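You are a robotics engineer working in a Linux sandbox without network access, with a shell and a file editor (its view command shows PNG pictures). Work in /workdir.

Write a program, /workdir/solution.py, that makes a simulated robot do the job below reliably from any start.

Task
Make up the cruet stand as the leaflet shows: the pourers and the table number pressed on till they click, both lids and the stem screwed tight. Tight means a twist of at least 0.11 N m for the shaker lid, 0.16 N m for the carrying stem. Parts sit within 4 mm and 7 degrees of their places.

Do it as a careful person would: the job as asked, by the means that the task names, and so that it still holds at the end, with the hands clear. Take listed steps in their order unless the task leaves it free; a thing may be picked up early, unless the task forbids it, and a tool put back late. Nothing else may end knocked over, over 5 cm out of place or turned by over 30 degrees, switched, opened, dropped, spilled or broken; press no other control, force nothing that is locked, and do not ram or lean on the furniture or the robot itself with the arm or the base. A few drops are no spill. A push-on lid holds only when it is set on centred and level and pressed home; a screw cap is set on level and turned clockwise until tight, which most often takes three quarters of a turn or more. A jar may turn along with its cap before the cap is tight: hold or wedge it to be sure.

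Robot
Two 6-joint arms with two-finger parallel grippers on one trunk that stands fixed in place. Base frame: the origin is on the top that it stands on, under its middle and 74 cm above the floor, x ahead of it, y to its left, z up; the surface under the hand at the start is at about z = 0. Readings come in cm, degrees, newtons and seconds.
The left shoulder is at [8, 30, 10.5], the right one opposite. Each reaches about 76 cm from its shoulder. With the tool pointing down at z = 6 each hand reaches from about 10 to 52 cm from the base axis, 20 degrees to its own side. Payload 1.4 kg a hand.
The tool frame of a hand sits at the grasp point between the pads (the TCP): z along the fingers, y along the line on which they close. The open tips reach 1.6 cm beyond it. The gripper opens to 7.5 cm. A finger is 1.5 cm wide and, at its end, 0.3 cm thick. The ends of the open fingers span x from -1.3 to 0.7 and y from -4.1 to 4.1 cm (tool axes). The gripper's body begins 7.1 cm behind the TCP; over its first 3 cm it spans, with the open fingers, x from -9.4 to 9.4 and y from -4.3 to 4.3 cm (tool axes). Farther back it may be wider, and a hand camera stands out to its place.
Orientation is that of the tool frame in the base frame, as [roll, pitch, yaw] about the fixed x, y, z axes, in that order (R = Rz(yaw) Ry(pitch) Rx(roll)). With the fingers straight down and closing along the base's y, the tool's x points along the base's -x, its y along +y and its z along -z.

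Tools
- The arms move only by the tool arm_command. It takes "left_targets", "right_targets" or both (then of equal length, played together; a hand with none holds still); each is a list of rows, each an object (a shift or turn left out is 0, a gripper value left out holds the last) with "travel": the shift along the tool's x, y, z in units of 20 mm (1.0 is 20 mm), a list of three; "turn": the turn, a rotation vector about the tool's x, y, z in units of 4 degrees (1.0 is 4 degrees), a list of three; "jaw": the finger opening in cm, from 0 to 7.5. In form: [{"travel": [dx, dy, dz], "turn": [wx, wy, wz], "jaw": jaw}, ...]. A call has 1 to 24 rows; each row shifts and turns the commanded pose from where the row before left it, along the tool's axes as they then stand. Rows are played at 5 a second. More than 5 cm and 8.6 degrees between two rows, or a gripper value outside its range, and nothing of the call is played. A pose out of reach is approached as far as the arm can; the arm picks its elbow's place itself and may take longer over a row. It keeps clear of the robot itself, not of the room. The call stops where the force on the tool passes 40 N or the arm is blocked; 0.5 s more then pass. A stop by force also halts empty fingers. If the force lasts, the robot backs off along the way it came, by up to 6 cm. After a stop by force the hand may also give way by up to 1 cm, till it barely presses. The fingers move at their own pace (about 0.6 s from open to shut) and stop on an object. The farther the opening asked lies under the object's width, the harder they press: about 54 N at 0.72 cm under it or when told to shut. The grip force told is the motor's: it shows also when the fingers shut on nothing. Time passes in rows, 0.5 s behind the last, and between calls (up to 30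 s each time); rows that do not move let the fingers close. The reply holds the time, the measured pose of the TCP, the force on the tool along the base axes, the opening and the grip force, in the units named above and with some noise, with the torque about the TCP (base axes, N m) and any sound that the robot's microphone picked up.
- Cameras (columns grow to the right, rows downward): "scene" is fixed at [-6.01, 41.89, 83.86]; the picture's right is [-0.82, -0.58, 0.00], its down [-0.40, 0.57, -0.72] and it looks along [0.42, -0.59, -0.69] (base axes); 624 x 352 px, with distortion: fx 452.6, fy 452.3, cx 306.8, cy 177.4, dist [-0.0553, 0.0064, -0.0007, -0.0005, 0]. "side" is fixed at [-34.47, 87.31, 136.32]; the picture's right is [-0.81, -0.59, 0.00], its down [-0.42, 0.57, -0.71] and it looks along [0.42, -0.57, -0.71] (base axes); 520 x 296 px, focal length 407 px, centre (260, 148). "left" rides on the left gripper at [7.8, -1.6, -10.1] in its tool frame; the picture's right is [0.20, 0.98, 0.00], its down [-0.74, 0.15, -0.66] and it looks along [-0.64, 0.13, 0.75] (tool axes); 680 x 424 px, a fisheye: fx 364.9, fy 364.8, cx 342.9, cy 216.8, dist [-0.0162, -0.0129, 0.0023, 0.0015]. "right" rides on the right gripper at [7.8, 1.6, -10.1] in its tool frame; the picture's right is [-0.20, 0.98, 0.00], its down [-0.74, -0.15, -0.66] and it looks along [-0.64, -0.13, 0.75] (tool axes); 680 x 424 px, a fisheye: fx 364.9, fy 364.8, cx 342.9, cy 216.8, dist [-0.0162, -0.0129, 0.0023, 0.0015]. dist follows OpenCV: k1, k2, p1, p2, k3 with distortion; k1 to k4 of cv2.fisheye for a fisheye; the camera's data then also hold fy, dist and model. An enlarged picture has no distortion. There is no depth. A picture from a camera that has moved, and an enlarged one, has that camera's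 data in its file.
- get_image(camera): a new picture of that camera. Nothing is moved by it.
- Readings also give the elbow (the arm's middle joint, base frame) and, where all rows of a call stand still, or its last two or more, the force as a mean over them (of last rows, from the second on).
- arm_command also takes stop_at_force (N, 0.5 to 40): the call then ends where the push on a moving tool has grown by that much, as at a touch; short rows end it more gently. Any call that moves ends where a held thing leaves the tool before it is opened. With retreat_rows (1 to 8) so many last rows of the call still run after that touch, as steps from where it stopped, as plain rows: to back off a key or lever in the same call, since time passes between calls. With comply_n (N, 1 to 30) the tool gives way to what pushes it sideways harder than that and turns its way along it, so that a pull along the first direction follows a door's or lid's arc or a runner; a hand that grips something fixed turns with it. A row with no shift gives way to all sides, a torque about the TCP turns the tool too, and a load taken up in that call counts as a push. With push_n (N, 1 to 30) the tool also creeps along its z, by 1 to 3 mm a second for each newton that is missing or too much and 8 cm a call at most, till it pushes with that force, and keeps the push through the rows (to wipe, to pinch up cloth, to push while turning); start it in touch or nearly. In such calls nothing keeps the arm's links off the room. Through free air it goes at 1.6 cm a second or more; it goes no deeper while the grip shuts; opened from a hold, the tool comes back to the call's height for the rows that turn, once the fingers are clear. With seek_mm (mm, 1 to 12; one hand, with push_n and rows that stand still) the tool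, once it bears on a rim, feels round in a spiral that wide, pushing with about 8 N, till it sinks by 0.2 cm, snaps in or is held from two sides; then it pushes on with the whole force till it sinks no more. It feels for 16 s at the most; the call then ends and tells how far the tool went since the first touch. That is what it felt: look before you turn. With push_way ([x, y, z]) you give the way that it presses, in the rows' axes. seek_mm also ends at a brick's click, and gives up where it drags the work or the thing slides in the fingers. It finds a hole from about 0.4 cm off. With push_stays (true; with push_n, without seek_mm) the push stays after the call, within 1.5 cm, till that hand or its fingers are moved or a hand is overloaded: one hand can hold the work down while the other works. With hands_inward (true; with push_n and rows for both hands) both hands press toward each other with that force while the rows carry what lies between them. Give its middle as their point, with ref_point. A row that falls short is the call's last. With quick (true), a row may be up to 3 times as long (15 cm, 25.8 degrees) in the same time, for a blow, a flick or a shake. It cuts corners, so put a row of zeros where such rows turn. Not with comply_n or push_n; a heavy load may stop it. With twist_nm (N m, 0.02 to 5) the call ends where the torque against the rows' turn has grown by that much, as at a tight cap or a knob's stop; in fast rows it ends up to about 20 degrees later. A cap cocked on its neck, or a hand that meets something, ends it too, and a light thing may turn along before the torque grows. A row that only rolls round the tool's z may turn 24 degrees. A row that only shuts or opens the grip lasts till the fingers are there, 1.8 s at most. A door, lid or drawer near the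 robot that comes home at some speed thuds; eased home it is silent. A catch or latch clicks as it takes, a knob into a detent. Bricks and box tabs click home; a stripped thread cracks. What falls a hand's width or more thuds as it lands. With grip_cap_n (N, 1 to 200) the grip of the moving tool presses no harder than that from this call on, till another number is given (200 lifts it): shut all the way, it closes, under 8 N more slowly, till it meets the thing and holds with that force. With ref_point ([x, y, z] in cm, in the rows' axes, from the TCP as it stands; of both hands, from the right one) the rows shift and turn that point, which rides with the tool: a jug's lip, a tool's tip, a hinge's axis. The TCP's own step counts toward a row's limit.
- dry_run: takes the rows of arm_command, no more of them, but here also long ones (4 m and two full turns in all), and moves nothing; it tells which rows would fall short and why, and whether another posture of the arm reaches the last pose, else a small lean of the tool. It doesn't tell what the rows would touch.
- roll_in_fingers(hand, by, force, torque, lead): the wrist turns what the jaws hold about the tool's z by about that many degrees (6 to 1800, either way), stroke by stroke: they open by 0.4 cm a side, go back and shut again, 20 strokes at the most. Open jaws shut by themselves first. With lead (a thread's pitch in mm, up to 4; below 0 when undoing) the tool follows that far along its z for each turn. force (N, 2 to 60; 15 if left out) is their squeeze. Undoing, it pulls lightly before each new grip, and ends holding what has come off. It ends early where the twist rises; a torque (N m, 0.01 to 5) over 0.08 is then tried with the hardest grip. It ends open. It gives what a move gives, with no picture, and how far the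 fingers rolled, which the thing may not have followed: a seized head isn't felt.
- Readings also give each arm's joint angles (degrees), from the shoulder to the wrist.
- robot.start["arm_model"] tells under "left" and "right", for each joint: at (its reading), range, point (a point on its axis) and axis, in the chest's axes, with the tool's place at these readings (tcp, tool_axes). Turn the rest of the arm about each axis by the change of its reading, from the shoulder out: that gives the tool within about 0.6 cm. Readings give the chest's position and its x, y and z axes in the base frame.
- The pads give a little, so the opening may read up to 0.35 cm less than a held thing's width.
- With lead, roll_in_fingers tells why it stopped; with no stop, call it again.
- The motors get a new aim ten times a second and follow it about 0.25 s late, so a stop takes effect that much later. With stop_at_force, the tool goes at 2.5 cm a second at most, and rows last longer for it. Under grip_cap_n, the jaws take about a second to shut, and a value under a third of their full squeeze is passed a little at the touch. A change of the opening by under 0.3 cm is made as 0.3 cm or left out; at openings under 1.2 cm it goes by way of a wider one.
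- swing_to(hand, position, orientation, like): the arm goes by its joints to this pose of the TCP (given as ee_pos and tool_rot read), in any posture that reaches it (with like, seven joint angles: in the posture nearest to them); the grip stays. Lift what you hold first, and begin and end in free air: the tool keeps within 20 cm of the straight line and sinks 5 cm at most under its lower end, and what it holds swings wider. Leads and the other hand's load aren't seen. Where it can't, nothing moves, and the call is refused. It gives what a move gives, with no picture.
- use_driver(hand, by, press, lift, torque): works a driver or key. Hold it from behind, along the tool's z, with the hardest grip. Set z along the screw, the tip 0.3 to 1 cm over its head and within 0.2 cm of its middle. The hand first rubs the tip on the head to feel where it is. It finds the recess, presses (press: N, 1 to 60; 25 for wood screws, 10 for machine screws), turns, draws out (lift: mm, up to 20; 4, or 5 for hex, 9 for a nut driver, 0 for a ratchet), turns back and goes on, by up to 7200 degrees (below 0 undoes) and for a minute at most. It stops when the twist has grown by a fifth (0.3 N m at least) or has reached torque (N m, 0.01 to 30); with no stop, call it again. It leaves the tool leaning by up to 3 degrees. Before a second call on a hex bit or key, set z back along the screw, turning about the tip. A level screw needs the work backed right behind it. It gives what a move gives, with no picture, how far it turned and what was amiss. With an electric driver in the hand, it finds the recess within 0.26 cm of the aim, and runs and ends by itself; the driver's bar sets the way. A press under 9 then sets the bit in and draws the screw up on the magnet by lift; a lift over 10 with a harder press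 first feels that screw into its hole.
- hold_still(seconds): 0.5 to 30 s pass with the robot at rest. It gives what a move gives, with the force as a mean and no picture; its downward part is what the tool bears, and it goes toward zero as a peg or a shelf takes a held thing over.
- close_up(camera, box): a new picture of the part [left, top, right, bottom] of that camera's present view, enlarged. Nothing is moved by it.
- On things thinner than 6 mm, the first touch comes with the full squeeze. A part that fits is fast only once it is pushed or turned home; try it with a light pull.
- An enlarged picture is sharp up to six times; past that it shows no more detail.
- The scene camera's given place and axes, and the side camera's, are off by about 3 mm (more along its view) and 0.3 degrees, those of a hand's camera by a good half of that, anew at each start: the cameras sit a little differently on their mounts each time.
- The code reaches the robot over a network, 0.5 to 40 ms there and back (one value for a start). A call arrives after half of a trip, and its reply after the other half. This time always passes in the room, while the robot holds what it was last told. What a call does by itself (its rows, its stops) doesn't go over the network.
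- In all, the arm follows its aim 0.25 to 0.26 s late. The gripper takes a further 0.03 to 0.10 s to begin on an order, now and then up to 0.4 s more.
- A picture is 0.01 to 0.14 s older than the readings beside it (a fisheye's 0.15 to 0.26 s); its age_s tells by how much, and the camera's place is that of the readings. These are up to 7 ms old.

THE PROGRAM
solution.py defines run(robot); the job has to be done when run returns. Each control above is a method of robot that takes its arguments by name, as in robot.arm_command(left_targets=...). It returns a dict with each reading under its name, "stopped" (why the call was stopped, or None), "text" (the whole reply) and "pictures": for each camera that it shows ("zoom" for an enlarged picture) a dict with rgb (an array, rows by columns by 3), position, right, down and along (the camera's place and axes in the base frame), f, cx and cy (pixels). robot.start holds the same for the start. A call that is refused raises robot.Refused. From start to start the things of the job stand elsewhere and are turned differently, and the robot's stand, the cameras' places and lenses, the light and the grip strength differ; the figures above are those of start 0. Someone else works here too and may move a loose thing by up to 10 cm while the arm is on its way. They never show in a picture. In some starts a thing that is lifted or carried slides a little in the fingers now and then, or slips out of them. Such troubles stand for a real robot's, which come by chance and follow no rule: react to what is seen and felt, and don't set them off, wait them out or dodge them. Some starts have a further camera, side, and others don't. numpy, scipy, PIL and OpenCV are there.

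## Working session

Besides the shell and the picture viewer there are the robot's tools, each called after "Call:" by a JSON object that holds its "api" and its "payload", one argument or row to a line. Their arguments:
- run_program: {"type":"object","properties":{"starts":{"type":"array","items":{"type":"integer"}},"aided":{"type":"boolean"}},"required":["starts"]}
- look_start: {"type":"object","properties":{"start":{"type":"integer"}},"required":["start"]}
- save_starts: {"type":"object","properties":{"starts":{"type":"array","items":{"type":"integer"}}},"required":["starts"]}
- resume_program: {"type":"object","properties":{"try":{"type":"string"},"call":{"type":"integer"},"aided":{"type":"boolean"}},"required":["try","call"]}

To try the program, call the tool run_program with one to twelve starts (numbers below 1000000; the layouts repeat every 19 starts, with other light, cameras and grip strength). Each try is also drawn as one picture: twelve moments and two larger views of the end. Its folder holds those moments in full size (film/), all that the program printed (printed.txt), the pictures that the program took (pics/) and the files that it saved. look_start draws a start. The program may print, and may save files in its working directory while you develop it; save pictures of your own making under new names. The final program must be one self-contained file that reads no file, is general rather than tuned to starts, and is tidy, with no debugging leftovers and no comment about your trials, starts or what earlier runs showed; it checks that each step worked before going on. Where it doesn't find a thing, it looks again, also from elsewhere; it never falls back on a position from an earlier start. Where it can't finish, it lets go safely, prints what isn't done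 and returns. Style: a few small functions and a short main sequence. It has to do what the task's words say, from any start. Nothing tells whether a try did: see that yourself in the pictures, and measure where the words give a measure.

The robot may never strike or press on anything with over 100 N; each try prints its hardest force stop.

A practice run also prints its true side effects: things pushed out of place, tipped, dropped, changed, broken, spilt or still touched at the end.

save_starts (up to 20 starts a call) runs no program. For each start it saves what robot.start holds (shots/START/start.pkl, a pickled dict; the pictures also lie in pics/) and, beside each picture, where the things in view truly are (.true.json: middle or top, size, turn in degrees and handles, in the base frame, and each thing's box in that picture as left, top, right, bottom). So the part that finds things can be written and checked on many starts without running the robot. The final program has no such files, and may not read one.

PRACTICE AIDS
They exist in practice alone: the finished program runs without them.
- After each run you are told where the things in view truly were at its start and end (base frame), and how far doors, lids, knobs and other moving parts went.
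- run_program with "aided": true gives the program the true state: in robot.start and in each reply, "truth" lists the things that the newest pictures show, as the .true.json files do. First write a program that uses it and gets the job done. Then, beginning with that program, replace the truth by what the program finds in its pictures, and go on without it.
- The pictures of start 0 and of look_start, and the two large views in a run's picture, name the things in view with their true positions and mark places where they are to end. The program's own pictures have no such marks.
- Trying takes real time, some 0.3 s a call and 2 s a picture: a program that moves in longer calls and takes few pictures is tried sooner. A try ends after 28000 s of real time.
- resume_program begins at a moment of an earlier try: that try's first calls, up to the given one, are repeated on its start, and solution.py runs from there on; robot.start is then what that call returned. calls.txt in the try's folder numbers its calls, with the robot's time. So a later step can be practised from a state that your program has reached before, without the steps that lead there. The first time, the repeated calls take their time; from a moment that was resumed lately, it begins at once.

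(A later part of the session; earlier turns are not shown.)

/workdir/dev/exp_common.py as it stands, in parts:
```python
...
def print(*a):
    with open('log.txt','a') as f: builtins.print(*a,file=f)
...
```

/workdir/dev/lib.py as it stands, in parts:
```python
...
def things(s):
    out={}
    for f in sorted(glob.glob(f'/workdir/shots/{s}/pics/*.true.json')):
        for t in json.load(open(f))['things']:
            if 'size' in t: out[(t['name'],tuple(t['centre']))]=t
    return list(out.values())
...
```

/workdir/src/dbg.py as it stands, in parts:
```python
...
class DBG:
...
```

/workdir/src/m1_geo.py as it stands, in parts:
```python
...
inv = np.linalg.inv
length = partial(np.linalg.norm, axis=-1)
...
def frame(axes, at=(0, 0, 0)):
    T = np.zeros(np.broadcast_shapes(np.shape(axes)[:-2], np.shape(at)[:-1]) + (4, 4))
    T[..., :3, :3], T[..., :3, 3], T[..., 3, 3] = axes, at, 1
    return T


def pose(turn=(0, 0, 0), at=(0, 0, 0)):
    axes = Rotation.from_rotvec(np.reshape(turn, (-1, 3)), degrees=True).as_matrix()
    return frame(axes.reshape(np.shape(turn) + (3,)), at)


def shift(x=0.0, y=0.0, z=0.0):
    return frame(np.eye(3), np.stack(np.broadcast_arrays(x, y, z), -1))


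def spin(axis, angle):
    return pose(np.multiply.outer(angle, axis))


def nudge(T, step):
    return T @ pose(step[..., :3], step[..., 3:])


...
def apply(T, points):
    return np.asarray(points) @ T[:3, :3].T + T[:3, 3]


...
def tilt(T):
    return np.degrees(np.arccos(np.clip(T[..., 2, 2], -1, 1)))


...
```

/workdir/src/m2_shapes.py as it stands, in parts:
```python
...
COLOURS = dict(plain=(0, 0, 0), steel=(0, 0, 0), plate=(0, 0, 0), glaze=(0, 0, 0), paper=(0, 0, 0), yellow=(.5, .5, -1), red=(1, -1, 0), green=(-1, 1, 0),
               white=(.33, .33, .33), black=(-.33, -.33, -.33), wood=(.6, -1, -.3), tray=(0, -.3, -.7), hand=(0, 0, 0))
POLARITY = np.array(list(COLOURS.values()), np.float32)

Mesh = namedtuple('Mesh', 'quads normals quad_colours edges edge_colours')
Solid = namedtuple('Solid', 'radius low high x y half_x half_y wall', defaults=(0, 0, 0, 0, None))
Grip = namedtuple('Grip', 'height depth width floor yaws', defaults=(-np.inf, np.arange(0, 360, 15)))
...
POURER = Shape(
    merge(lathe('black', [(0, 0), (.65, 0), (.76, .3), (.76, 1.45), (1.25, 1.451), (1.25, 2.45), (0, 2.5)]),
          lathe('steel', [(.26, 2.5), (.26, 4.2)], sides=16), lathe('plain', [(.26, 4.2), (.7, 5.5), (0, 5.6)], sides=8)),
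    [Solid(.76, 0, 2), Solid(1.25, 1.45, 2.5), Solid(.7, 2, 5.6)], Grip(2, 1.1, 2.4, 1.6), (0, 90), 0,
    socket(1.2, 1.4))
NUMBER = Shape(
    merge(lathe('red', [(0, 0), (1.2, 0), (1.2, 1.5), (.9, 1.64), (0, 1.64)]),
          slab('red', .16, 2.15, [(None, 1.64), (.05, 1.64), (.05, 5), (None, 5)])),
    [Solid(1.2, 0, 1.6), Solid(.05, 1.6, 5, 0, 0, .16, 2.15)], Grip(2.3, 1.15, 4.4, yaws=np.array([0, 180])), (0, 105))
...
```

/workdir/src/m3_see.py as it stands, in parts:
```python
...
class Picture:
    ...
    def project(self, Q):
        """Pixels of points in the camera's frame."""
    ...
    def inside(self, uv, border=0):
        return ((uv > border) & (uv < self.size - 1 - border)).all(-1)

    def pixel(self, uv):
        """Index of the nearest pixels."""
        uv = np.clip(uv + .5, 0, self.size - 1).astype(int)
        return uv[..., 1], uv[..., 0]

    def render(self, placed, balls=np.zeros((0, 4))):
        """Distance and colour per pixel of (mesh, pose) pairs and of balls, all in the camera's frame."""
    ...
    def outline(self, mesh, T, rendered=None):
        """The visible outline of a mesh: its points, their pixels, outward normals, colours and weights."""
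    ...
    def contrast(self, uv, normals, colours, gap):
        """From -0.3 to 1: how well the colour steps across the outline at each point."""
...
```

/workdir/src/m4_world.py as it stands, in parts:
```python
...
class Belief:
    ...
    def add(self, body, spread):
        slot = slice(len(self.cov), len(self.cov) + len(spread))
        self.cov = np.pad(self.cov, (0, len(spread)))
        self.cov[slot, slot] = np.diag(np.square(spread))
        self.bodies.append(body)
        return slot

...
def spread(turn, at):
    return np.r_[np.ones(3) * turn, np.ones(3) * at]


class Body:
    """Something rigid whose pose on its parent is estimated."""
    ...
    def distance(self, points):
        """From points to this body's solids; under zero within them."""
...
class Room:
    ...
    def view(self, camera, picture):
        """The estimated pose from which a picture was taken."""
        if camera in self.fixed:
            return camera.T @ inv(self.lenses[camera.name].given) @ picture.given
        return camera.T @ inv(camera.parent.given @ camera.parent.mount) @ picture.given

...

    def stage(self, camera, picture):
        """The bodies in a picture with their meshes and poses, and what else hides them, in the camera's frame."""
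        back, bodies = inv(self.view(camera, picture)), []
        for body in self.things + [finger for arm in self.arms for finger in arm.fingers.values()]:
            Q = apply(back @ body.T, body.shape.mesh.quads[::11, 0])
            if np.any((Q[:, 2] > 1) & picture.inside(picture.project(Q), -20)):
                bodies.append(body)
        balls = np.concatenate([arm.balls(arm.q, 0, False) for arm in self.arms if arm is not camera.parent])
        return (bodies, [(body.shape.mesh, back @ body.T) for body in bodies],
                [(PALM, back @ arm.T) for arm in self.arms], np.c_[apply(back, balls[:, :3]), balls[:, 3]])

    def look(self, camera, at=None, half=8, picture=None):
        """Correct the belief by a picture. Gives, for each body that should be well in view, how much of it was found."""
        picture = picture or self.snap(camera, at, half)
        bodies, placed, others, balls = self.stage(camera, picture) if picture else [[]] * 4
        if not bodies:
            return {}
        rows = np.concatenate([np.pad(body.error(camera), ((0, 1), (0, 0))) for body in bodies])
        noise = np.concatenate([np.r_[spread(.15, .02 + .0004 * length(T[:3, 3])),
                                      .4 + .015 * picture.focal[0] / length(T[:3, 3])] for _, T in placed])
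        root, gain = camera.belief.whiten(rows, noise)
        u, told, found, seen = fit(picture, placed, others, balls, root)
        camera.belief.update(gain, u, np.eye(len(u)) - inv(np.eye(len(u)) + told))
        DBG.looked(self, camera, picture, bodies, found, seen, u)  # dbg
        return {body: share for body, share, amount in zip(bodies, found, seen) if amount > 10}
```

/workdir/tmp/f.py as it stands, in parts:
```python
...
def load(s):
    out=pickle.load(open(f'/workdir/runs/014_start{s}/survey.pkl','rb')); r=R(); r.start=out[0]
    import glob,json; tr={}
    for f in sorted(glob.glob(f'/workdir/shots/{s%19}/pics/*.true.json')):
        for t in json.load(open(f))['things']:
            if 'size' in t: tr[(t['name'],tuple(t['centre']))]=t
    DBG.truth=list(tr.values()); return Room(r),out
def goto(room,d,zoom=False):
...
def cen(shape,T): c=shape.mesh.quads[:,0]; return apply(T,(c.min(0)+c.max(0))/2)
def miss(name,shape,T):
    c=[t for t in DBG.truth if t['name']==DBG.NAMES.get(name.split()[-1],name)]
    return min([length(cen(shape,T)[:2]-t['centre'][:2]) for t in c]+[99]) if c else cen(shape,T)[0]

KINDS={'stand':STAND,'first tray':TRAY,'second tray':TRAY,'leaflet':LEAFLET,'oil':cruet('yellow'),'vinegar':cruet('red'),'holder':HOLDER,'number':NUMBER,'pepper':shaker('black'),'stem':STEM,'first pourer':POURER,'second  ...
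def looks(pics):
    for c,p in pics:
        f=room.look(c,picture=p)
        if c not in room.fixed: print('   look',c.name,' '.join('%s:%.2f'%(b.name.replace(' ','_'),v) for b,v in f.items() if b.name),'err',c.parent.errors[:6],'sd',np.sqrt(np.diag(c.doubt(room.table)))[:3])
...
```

```bash
cd /workdir; python - <<'E'
p='src/m4_world.py'; s=open(p).read()
a=s.index("    def stage(")
b=s.index("    def look(")
print(s[a:b])
E
cat > src/m6_find.py <<'E'
# ---------------------------------------------------------------- finding things

AREA = np.array([[12, -72], [70, 48]])
View = namedtuple('View', 'picture back hands balls')


def keep(room, camera, picture):
    """A picture with where it was taken from and where the robot was in it."""
    bodies, placed, others, balls = room.stage(camera, picture)
    fingers = [pair for body, pair in zip(bodies, placed) if body not in room.things]
    return View(picture, inv(room.view(camera, picture)), fingers + others, balls)


def resting(shape, lean):
    """A thing at rest with that tilt, on the floor and centred over the origin, and its radius there."""
    corners = apply(spin(Y, lean), shape.mesh.quads[:, 0])
    size = np.ptp(corners, axis=0) * [.5, .5, 0]
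    return shift(*-corners.min(0) - size) @ spin(Y, lean), length(size)


def floor(room, places):
    """The places, raised on to whatever level floor is there."""
    places = np.c_[places[:, :2], np.zeros(len(places))]
    for height in .4, .9:
        for thing in room.things:
            if not thing.shape.grip:
                places[thing.distance(places * [1, 1, 0] + (height - .1) * Z) < 0, 2] = height
    return places


def match(scenes, mesh, poses, gap, exact=False):
    """How well a mesh shows, where nothing known explains or hides it, at each of some poses that are much alike."""
    total, weight, count = np.zeros(len(poses)), .5, 80 if exact else 24
    for (picture, back, *_), (depth, colour) in scenes:
        placed = back @ poses
        T = placed[len(poses) // 2]
        if not np.any((placed[:, 2, 3] > 5) & picture.inside(picture.project(placed[:, :3, 3]), -40)):
            continue
        points, _, normals, colours, weights = picture.outline(mesh, T, exact and picture.render([(mesh, T)]))
        if weights.sum() < 4:
            continue
        some = np.searchsorted(np.cumsum(weights), (np.arange(count) + .5) / count * weights.sum())
        Q = points[some] @ np.swapaxes(placed[:, :3, :3], 1, 2) + placed[:, None, :3, 3]
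        uv, normals, colours = picture.project(Q), normals[some], colours[some]
        pixels = max(gap * picture.focal[0] / length(T[:3, 3]), 1.5)
        inner, outer = picture.pixel(uv - pixels * normals), picture.pixel(uv + pixels * normals)
        shown = picture.inside(uv, 3) & (np.minimum(depth[inner], depth[outer]) > length(Q) - 1.5)
        fresh = (colour[inner] != colours) & ((colour[inner] == colour[outer]) | BACKDROPS[colour[inner]] & BACKDROPS[colour[outer]])
        votes = picture.contrast(uv, normals, colours, pixels)
        votes -= .5 * np.abs(picture.contrast(uv, normals[:, ::-1] * [1, -1], colours, pixels))
        share = min(weights.sum() / 40, 1) ** .5 * shown.mean(1)
        total += share * np.mean(shown * fresh * votes, 1)
        weight += share
    return total / weight


def scan(room, scenes, shape, tilts, centre, half, least_turn):
    """The best score and pose of a resting thing on a square grid."""
    best = [(-1, shift(*centre))]
    for lean in tilts:
        rest, radius = resting(shape, lean)
        step, turns = .45 + radius / 20, 360 if lean % 180 else shape.turns
        side = np.arange(-half, half + step / 2, step)
        places = floor(room, centre + np.array(list(itertools.product(side, side)))) * [1, 1, bool(shape.grip)]
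        free = cdist(places, [arm.base for arm in room.arms]).min(1) < 62 + radius / 2
        for thing in room.things:
            free &= thing.distance(places + (.6 + rest[2, 3]) * Z) > .3
        for yaw in np.arange(0, turns or 1, max(np.degrees(1.5 * step / radius), least_turn)) if free.any() else ():
            poses = frame(np.eye(3), places[free]) @ spin(Z, yaw) @ rest
            scores = match(scenes, shape.mesh, poses, .7 * step)
            best.append((scores.max(), poses[scores.argmax()]))
    return max(best, key=score)


def score(guess):
    return guess[0]


def middle(shape, T):
    corners = shape.mesh.quads[:, 0]
    return apply(T, (corners.min(0) + corners.max(0)) / 2)


def polish(scenes, shape, T):
    """The best score and pose close to a pose."""
    rng, radius = np.random.default_rng(0), resting(shape, 0)[1]
    step, lying = .45 + radius / 20, 60 < tilt(T) < 120
    turn = np.degrees(step / max(radius, 3)) * (lying or shape.turns > 0)
    for scale in .7, .4, .2:
        steps = rng.normal(size=(121, 6)) * [6 * lying, 6 * lying, turn, step, step, .3 * lying] * scale
        steps[60] = 0
        centre = shift(*middle(shape, T))
        poses = nudge(centre, steps) @ inv(centre) @ T
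        scores = match(scenes, shape.mesh, poses, .2 + .5 * step * scale, True)
        T = poses[scores.argmax()]
    return scores.max(), T


def spot(room, views, shape, tilts, area=AREA):
    """How well, and at which pose, a thing shows best in the views."""
    scenes = [(view, view.picture.render([(thing.shape.mesh, view.back @ thing.T) for thing in room.things] + view.hands,
                                         view.balls)) for view in views]
    half = 5 if shape.grip else 8
    tiles = itertools.product(*map(np.arange, area[0] + half, area[1] + half / 2, [2 * half] * 2))
    guesses = sorted([scan(room, scenes, shape, tilts, centre, half, 90 if shape.grip else 0) for centre in tiles], key=score)
    guesses = [scan(room, scenes, shape, [lean], middle(shape, T)[:2], 1.5, 0) for _, T in guesses[-6:] for lean in tilts]
    guesses = [polish(scenes, shape, T) for _, T in sorted(guesses, key=score)[-6:]]
    DBG.best = sorted(guesses, key=score)[::-1]  # dbg
    return max(guesses, key=score)


E
python - <<'E'
p='/workdir/src/m2_shapes.py'; s=open(p).read()
s=s.replace("np.float32)\n\nMesh","np.float32)\nBACKDROPS = np.isin([*COLOURS, 'table'], ['tray', 'paper', 'table'])\n\nMesh")
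open(p,'w').write(s)
s=open('/workdir/tmp/f.py').read()
a=s.index("def looks(")
s=s[:a]+'''def add(name,views):
    shape=KINDS[name]
    tilts=shape.tilts if (shape is NUMBER or shape is POURER) else shape.tilts[:1]
    t=time.time(); sc,T=spot(room,views,shape,tilts); t=time.time()-t
    b=Body(room.table,T,spread((1,1,5),(.5,.5,.1)) if shape.grip else spread((0,0,2),(1,1,.02)),shape,name); room.things.append(b)
    others=[a for a,B in DBG.best if miss(name,shape,B)>3]
    m=miss(name,shape,T)
    if shape.socket and tilt(T)<10: room.things.append(Body(room.table,T,spread(0,.3),shape.socket,'socket'))
    print('%s %.2f/%.2f m%.1f%s%s%s'%(name.replace('first ','1').replace('second ','2'),sc,max(others+[0]),m,' t%d'%tilt(T) if len(tilts)>1 else '',' %ds'%t if t>8 else '',' BAD %s'%cen(shape,T) if m>2 else ''),end='; ')
if __name__=='__main__':
  for s in map(int,sys.argv[1:]):
    print('\\n==',s,end=' ');t0=time.time()
    room,out=load(s); pics=goto(room,out[4],True); full=goto(room,out[4])[0]
    zs=[x for x in pics if x[0] in room.fixed]
    add('stand',[keep(room,*x) for x in zs])
    for n in ('first tray','second tray'): add(n,[keep(room,*full)])
    views=[]
    for c,p in zs: room.look(c,picture=p)
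    views=[keep(room,*x) for x in zs]
    for stop,k in ((2,2),(3,1),(1,1),(1,2)):
        c,p=goto(room,out[stop])[k]; room.look(c,picture=p); views.append(keep(room,c,p))
    for name in list(KINDS)[3:]: add(name,views)
    print('%ds'%(time.time()-t0))
    ims=[]
    for v in views:
        p=v.picture; placed=[(b.shape.mesh,v.back@b.T) for b in room.things]; Rn=p.render(placed+v.hands,v.balls)
        im=(255*(p.rgb[:,:,::-1]/255)**.7).astype(np.uint8).copy()
        for bd,(m,T) in zip(room.things,placed):
            for x in p.outline(m,T,Rn)[1]: cv2.circle(im,tuple(np.rint(x*16).astype(int).tolist()),11,(255,255,0),-1,cv2.LINE_AA,4)
        ims.append('o%d_%d.png'%(s,len(ims))); cv2.imwrite(ims[-1],im)
'''
open('/workdir/tmp/f.py','w').write(s)
E
cd tmp; export OMP_NUM_THREADS=1 OPENBLAS_NUM_THREADS=1; (python f.py 19 22 29 31 > a.txt 2>&1 &  python f.py 33 34 36 37 > b.txt 2>&1; wait); cat a.txt b.txt
```

```text
    def stage(self, camera, picture):
        """The bodies in a picture with their meshes and poses, and what else hides them, in the camera's frame."""
        back, bodies = inv(self.view(camera, picture)), []
        for body in self.things + [finger for arm in self.arms for finger in arm.fingers.values()]:
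            Q = apply(back @ body.T, body.shape.mesh.quads[::11, 0])
            if np.any((Q[:, 2] > 1) & picture.inside(picture.project(Q), -20)):
                bodies.append(body)
        balls = np.concatenate([arm.balls(arm.q, 0, False) for arm in self.arms if arm is not camera.parent])
        return (bodies, [(body.shape.mesh, back @ body.T) for body in bodies],
                [(PALM, back @ arm.T) for arm in self.arms], np.c_[apply(back, balls[:, :3]), balls[:, 3]])



== 19 stand 0.46/0.26 m0.5 9s; 1tray 0.20/0.20 m12.9 BAD [50.37  4.82  0.48]; 2tray 0.50/0.18 m0.3; leaflet 0.56/0.56 m45.9 15s BAD [45.9 44.4 13.4]; oil 0.52/0.09 m0.1; vinegar 0.49/0.13 m0.2; holder 0.58/0.17 m0.4; number 0.47/0.11 m0.3 t104 10s; pepper 0.59/0.25 m0.3; stem 0.48/0.25 m0.3; 1pourer 0.40/0.37 m0.3 t0; 2pourer 0.37/0.37 m2.1 t88 BAD [48.27 -6.93  1.56]; salt 0.59/0.37 m0.4; 1lid 0.48/0.36 m0.5; 2lid 0.43/0.36 m0.4; 72s

== 22 stand 0.44/0.21 m0.5 10s; 1tray 0.20/0.12 m2.7 BAD [ 37.22 -34.25   0.48]; 2tray 0.12/0.12 m44.4 BAD [71.42 -4.72  0.47]; leaflet 0.32/0.32 m52.0 17s BAD [ 67.   -55.28  13.4 ]; oil 0.67/0.29 m0.6; vinegar 0.48/0.22 m0.5; holder 0.56/0.16 m0.4; number 0.58/0.12 m0.6 t105 10s; pepper 0.64/0.38 m0.7; stem 0.42/0.20 m1.0; 1pourer 0.61/0.43 m0.9 t93; 2pourer 0.47/0.43 m0.5 t0; salt 0.63/0.42 m0.5; 1lid 0.35/0.35 m32.9 BAD [ 57.25 -12.86   1.84]; 2lid 0.32/0.32 m0.8; 74s

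== 29 stand 0.58/0.20 m0.1 8s; 1tray 0.26/0.26 m3.3 BAD [ 39.01 -51.87   0.47]; 2tray 0.17/0.17 m26.5 BAD [ 41.7  -23.86   0.47]; leaflet 0.37/0.37 m42.3 15s BAD [42.29 26.16 13.4 ]; oil 0.60/0.29 m0.3; vinegar 0.51/0.16 m0.4; holder 0.40/0.15 m0.1; number 0.59/0.21 m0.5 t98 9s; pepper 0.66/0.35 m0.5; stem 0.47/0.25 m0.7; 1pourer 0.62/0.45 m0.6 t80; 2pourer 0.46/0.45 m1.5 t90; salt 0.44/0.44 m17.8 BAD [ 59.2 -16.1   3. ]; 1lid 0.37/0.32 m0.5; 2lid 0.35/0.32 m0.5; 71s

== 31 stand 0.58/0.18 m0.5 10s; 1tray 0.14/0.14 m3.3 BAD [ 38.57 -54.83   0.47]; 2tray 0.36/0.09 m0.3; leaflet 0.32/0.32 m46.8 15s BAD [ 46.82 -30.3   13.4 ]; oil 0.67/0.15 m0.7; vinegar 0.55/0.12 m0.5; holder 0.61/0.16 m0.7; number 0.43/0.20 m1.6 t101 10s; pepper 0.55/0.26 m1.5; stem 0.45/0.24 m1.7; 1pourer 0.56/0.00 m1.8 t102; 2pourer 0.52/0.39 m1.3 t94; salt 0.54/0.36 m1.3; 1lid 0.37/0.37 m45.8 BAD [ 58.51 -13.2    0.94]; 2lid 0.32/0.32 m33.6 BAD [ 57.73 -33.4    0.94]; 74s

== 33 stand 0.56/0.17 m0.8 8s; 1tray 0.50/0.17 m1.0; 2tray 0.09/0.09 m32.7 BAD [ 54.98 -10.84   0.47]; leaflet 0.37/0.37 m51.6 15s BAD [47.23 44.04 13.4 ]; oil 0.69/0.26 m0.5; vinegar 0.48/0.16 m0.6; holder 0.44/0.17 m0.7; number 0.65/0.13 m0.6 t105 9s; pepper 0.71/0.36 m0.6; stem 0.48/0.23 m0.6; 1pourer 0.59/0.37 m0.5 t0; 2pourer 0.58/0.37 m0.7 t90; salt 0.67/0.40 m0.7; 1lid 0.46/0.35 m0.6; 2lid 0.41/0.35 m0.7; 70s

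== 34 stand 0.53/0.20 m0.6 10s; 1tray 0.56/0.11 m0.4; 2tray 0.53/0.14 m0.3; leaflet 0.51/0.50 m1.6 16s; oil 0.64/0.29 m0.1; vinegar 0.56/0.15 m0.2; holder 0.65/0.12 m0.2; number 0.62/0.00 m0.0 t95 10s; pepper 0.64/0.26 m0.2; stem 0.43/0.22 m0.1; 1pourer 0.54/0.00 m0.1 t0; 2pourer 0.53/0.29 m0.2 t0; salt 0.33/0.26 m0.1; 1lid 0.51/0.34 m0.1; 2lid 0.47/0.34 m0.2; 75s

== 36 stand 0.58/0.17 m0.9 9s; 1tray 0.26/0.26 m4.4 BAD [ 40.99 -33.16   0.47]; 2tray 0.08/0.08 m41.2 BAD [70.09 -4.13  0.47]; leaflet 0.35/0.35 m53.6 15s BAD [ 71.67 -55.62  13.4 ]; oil 0.59/0.32 m0.8; vinegar 0.51/0.13 m1.1; holder 0.43/0.16 m0.7; number 0.50/0.24 m1.0 t102 9s; pepper 0.47/0.34 m1.1; stem 0.40/0.21 m1.4; 1pourer 0.45/0.41 m0.4 t85; 2pourer 0.41/0.41 m13.9 t81 BAD [58.47  7.68  1.14]; salt 0.49/0.38 m1.1; 1lid 0.40/0.40 m42.0 BAD [48.83 13.76  0.94]; 2lid 0.38/0.35 m1.3; 70s

== 37 stand 0.55/0.24 m1.3 10s; 1tray 0.53/0.08 m1.6; 2tray 0.11/0.11 m33.0 BAD [ 60.19 -19.38   0.47]; leaflet 0.60/0.60 m70.6 16s BAD [45.54 43.96 13.4 ]; oil 0.65/0.40 m0.6; vinegar 0.31/0.13 m0.1; holder 0.46/0.16 m0.5; number 0.55/0.23 m1.3 t102 10s; pepper 0.69/0.25 m0.7; stem 0.44/0.23 m0.6; 1pourer 0.45/0.41 m1.4 t87; 2pourer 0.41/0.41 m39.0 t101 BAD [ 56.71 -34.63   2.09]; salt 0.53/0.32 m0.7; 1lid 0.39/0.32 m0.8; 2lid 0.36/0.32 m0.9; 76s
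```

```bash
cd /workdir/tmp; cat > d.py <<'E'
exec(open('f.py').read().split("if __name__")[0])
def up(t): return pose((t['yaw']+90)*Z,np.array(t['centre'])-t['size'][2]/2*Z)
for s in (22,29):
    room,out=load(s); full=goto(room,out[4])[0]; view=keep(room,*full)
    scenes=[(view,view.picture.render(view.hands,view.balls))]
    for t in DBG.truth:
        if t['name']=='cruet tray':
            T=up(t); print(s,T[:3,3],[match(scenes,TRAY.mesh,T[None],g,e) for g in (1,.4) for e in (False,True)], scan(room,scenes,TRAY,[0],T[:2,3]+.4,1.5,0)[0], scan(room,scenes,TRAY,[0],T[:2,3]+3,8,0)[0])
            pts,uv,n,c,w=view.picture.outline(TRAY.mesh,view.back@T); print(len(pts),w.sum(),np.unique(pts[:,2].round(2),return_counts=True))
E
python d.py
```

```text
22 [37.  26.5  0. ] [array([0.01]), array([0.07]), array([0.02]), array([0.08])] 0.03573323041200638 0.04890878729779144
260 146.33623950300455 (array([0.  , 0.4 , 0.48, 0.68, 0.95]), array([ 63,  63,   2,   2, 130]))
22 [ 36.2 -31.8   0. ] [array([0.14]), array([0.53]), array([0.15]), array([0.54])] 0.18594030397278924 0.24157939979008264
262 117.23757289447872 (array([0.  , 0.4 , 0.48, 0.68, 0.95]), array([ 64,  64,   2,   2, 130]))
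29 [ 36.5 -49.8   0. ] [array([0.14]), array([0.36]), array([0.24]), array([0.4])] 0.2667558057741685 0.24650359854978673
260 169.9259183069409 (array([0.  , 0.4 , 0.48, 0.68, 0.95]), array([ 63,  63,   2,   2, 130]))
29 [38.  5.  0.] [array([0.08]), array([0.3]), array([0.08]), array([0.3])] 0.09580606805241626 0.13504360960080072
260 255.08899207234083 (array([0.  , 0.4 , 0.48, 0.68, 0.95]), array([ 63,  63,   2,   2, 130]))
```

```bash
cd /workdir; ls; wc -l src/*; cat build.sh; cat src/m1_geo.py
```

```text
build.sh
dev
mont.py
pics
runs
shots
solution.py
src
start0
tmp
   53 src/dbg.py
  124 src/m1_geo.py
  140 src/m2_shapes.py
  165 src/m3_see.py
  291 src/m4_world.py
  146 src/m5_plan.py
  111 src/m6_find.py
  113 src/m7_hands.py
   34 src/x1.py
   13 src/x2.py
   39 src/x_truth.py
 1229 total
#!/bin/bash
# usage: build.sh extra.py...   (dev build)
cd /workdir/src; cat m1_geo.py dbg.py m[2-9]_*.py "$@" > ../solution.py
"""Make up a cruet stand with two arms.

One Kalman filter holds the poses of all things and cameras and the errors of both arms. It is fed by fitting the
outlines of the parts' models to pictures. Grasps and paths are planned against the same models.
Lengths are in cm, angles in degrees, poses are 4 x 4 matrices, and every part's frame sits at its foot, z up.
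"""
import itertools
from collections import namedtuple
from functools import partial

import cv2
import numpy as np
from scipy.sparse.csgraph import dijkstra
from scipy.spatial.distance import cdist
from scipy.spatial.transform import Rotation


class Trouble(Exception):
    """A step did not work."""


# ---------------------------------------------------------------- geometry

inv = np.linalg.inv
length = partial(np.linalg.norm, axis=-1)
X, Y, Z = np.eye(3)


def unit(v):
    return v / (length(v)[..., None] + 1e-12)


def frame(axes, at=(0, 0, 0)):
    T = np.zeros(np.broadcast_shapes(np.shape(axes)[:-2], np.shape(at)[:-1]) + (4, 4))
    T[..., :3, :3], T[..., :3, 3], T[..., 3, 3] = axes, at, 1
    return T


def pose(turn=(0, 0, 0), at=(0, 0, 0)):
    axes = Rotation.from_rotvec(np.reshape(turn, (-1, 3)), degrees=True).as_matrix()
    return frame(axes.reshape(np.shape(turn) + (3,)), at)


def shift(x=0.0, y=0.0, z=0.0):
    return frame(np.eye(3), np.stack(np.broadcast_arrays(x, y, z), -1))


def spin(axis, angle):
    return pose(np.multiply.outer(angle, axis))


def nudge(T, step):
    return T @ pose(step[..., :3], step[..., 3:])


def change(A, B):
    """The turn and shift, in A's axes, that take A to B."""
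    D = inv(A) @ B
    turn = Rotation.from_matrix(D[..., :3, :3].reshape(-1, 3, 3)).as_rotvec(degrees=True)
    return np.concatenate([turn.reshape(D.shape[:-2] + (3,)), D[..., :3, 3]], -1)


def apply(T, points):
    return np.asarray(points) @ T[:3, :3].T + T[:3, 3]


def adjoint(T):
    """Maps a small turn and shift in T's own axes to the frame that T is given in."""
    R = T[:3, :3]
    return np.block([[R, np.zeros((3, 3))], [np.radians(np.cross(T[:3, 3], R.T).T), R]])


def tilt(T):
    return np.degrees(np.arccos(np.clip(T[..., 2, 2], -1, 1)))


def heading(v):
    return np.degrees(np.arctan2(v[..., 1], v[..., 0]))


def leaning(yaw, lean):
    """A tool whose fingers point down, leant towards the compass direction yaw."""
    return spin(Z, yaw) @ spin(Y, 180 - np.asarray(lean))


# ---------------------------------------------------------------- kinematics

LINKS = np.array([[0, 0, 0], [2, 0, 0], [0, 0, 26.4], [24.5, 0, 6], [7.4, 0, 0], [0, 0, 0]])
AXES = np.array([Z, Y, Y, Y, Z, X])
FLANGE = pose(90 * Y, (16.63, 0, -4.4))
LOW = np.array([-115, -88, -62, -88, -88, -118])
HIGH = np.array([115, 118, 85, 88, 88, 118])


def forward(base, q):
    """Frames of the six links and of the tool."""
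    frames = [shift(*base)]
    for i in range(6):
        frames.append(frames[-1] @ pose(q[..., i, None] * AXES[i], LINKS[i]))
    return frames[1:] + [frames[-1] @ FLANGE]


def inverse(base, T):
    """Joint angles for tool poses; the arm is stretched where they lie out of reach."""
    T = T @ inv(FLANGE)
    wrist, d = T[..., :3, 3] - base, T[..., :3, 0]
    out = unit(wrist * [1, 1, 0])
    across = np.cross(Z, out)
    pitch = np.arctan2(-d[..., 2], np.sum(d * out, -1))
    r = length(wrist[..., :2]) - LINKS[1, 0] - LINKS[4, 0] * np.cos(pitch)
    z = wrist[..., 2] + LINKS[4, 0] * np.sin(pitch)
    a, b, c = length(LINKS[2]), length(LINKS[3]), np.hypot(r, z)
    upper = np.arctan2(z, r) + np.arccos(np.clip((a * a + c * c - b * b) / (2 * a * c), -1, 1))
    fore = np.arctan2(z - a * np.sin(upper), r - a * np.cos(upper)) - np.arctan2(LINKS[3, 2], LINKS[3, 0])
    top = np.sin(pitch)[..., None] * out + np.cos(pitch)[..., None] * Z
    roll = np.arctan2(np.sum(T[..., :3, 1] * top, -1), np.sum(T[..., :3, 2] * top, -1))
    return np.degrees(np.stack([np.arctan2(out[..., 1], out[..., 0]), np.pi / 2 - upper, upper - fore - np.pi / 2,
                                pitch + fore, np.arcsin(np.clip(np.sum(d * across, -1), -1, 1)), roll], -1))


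def joint_room(q):
    return np.minimum(q - LOW, HIGH - q).min(-1)
```

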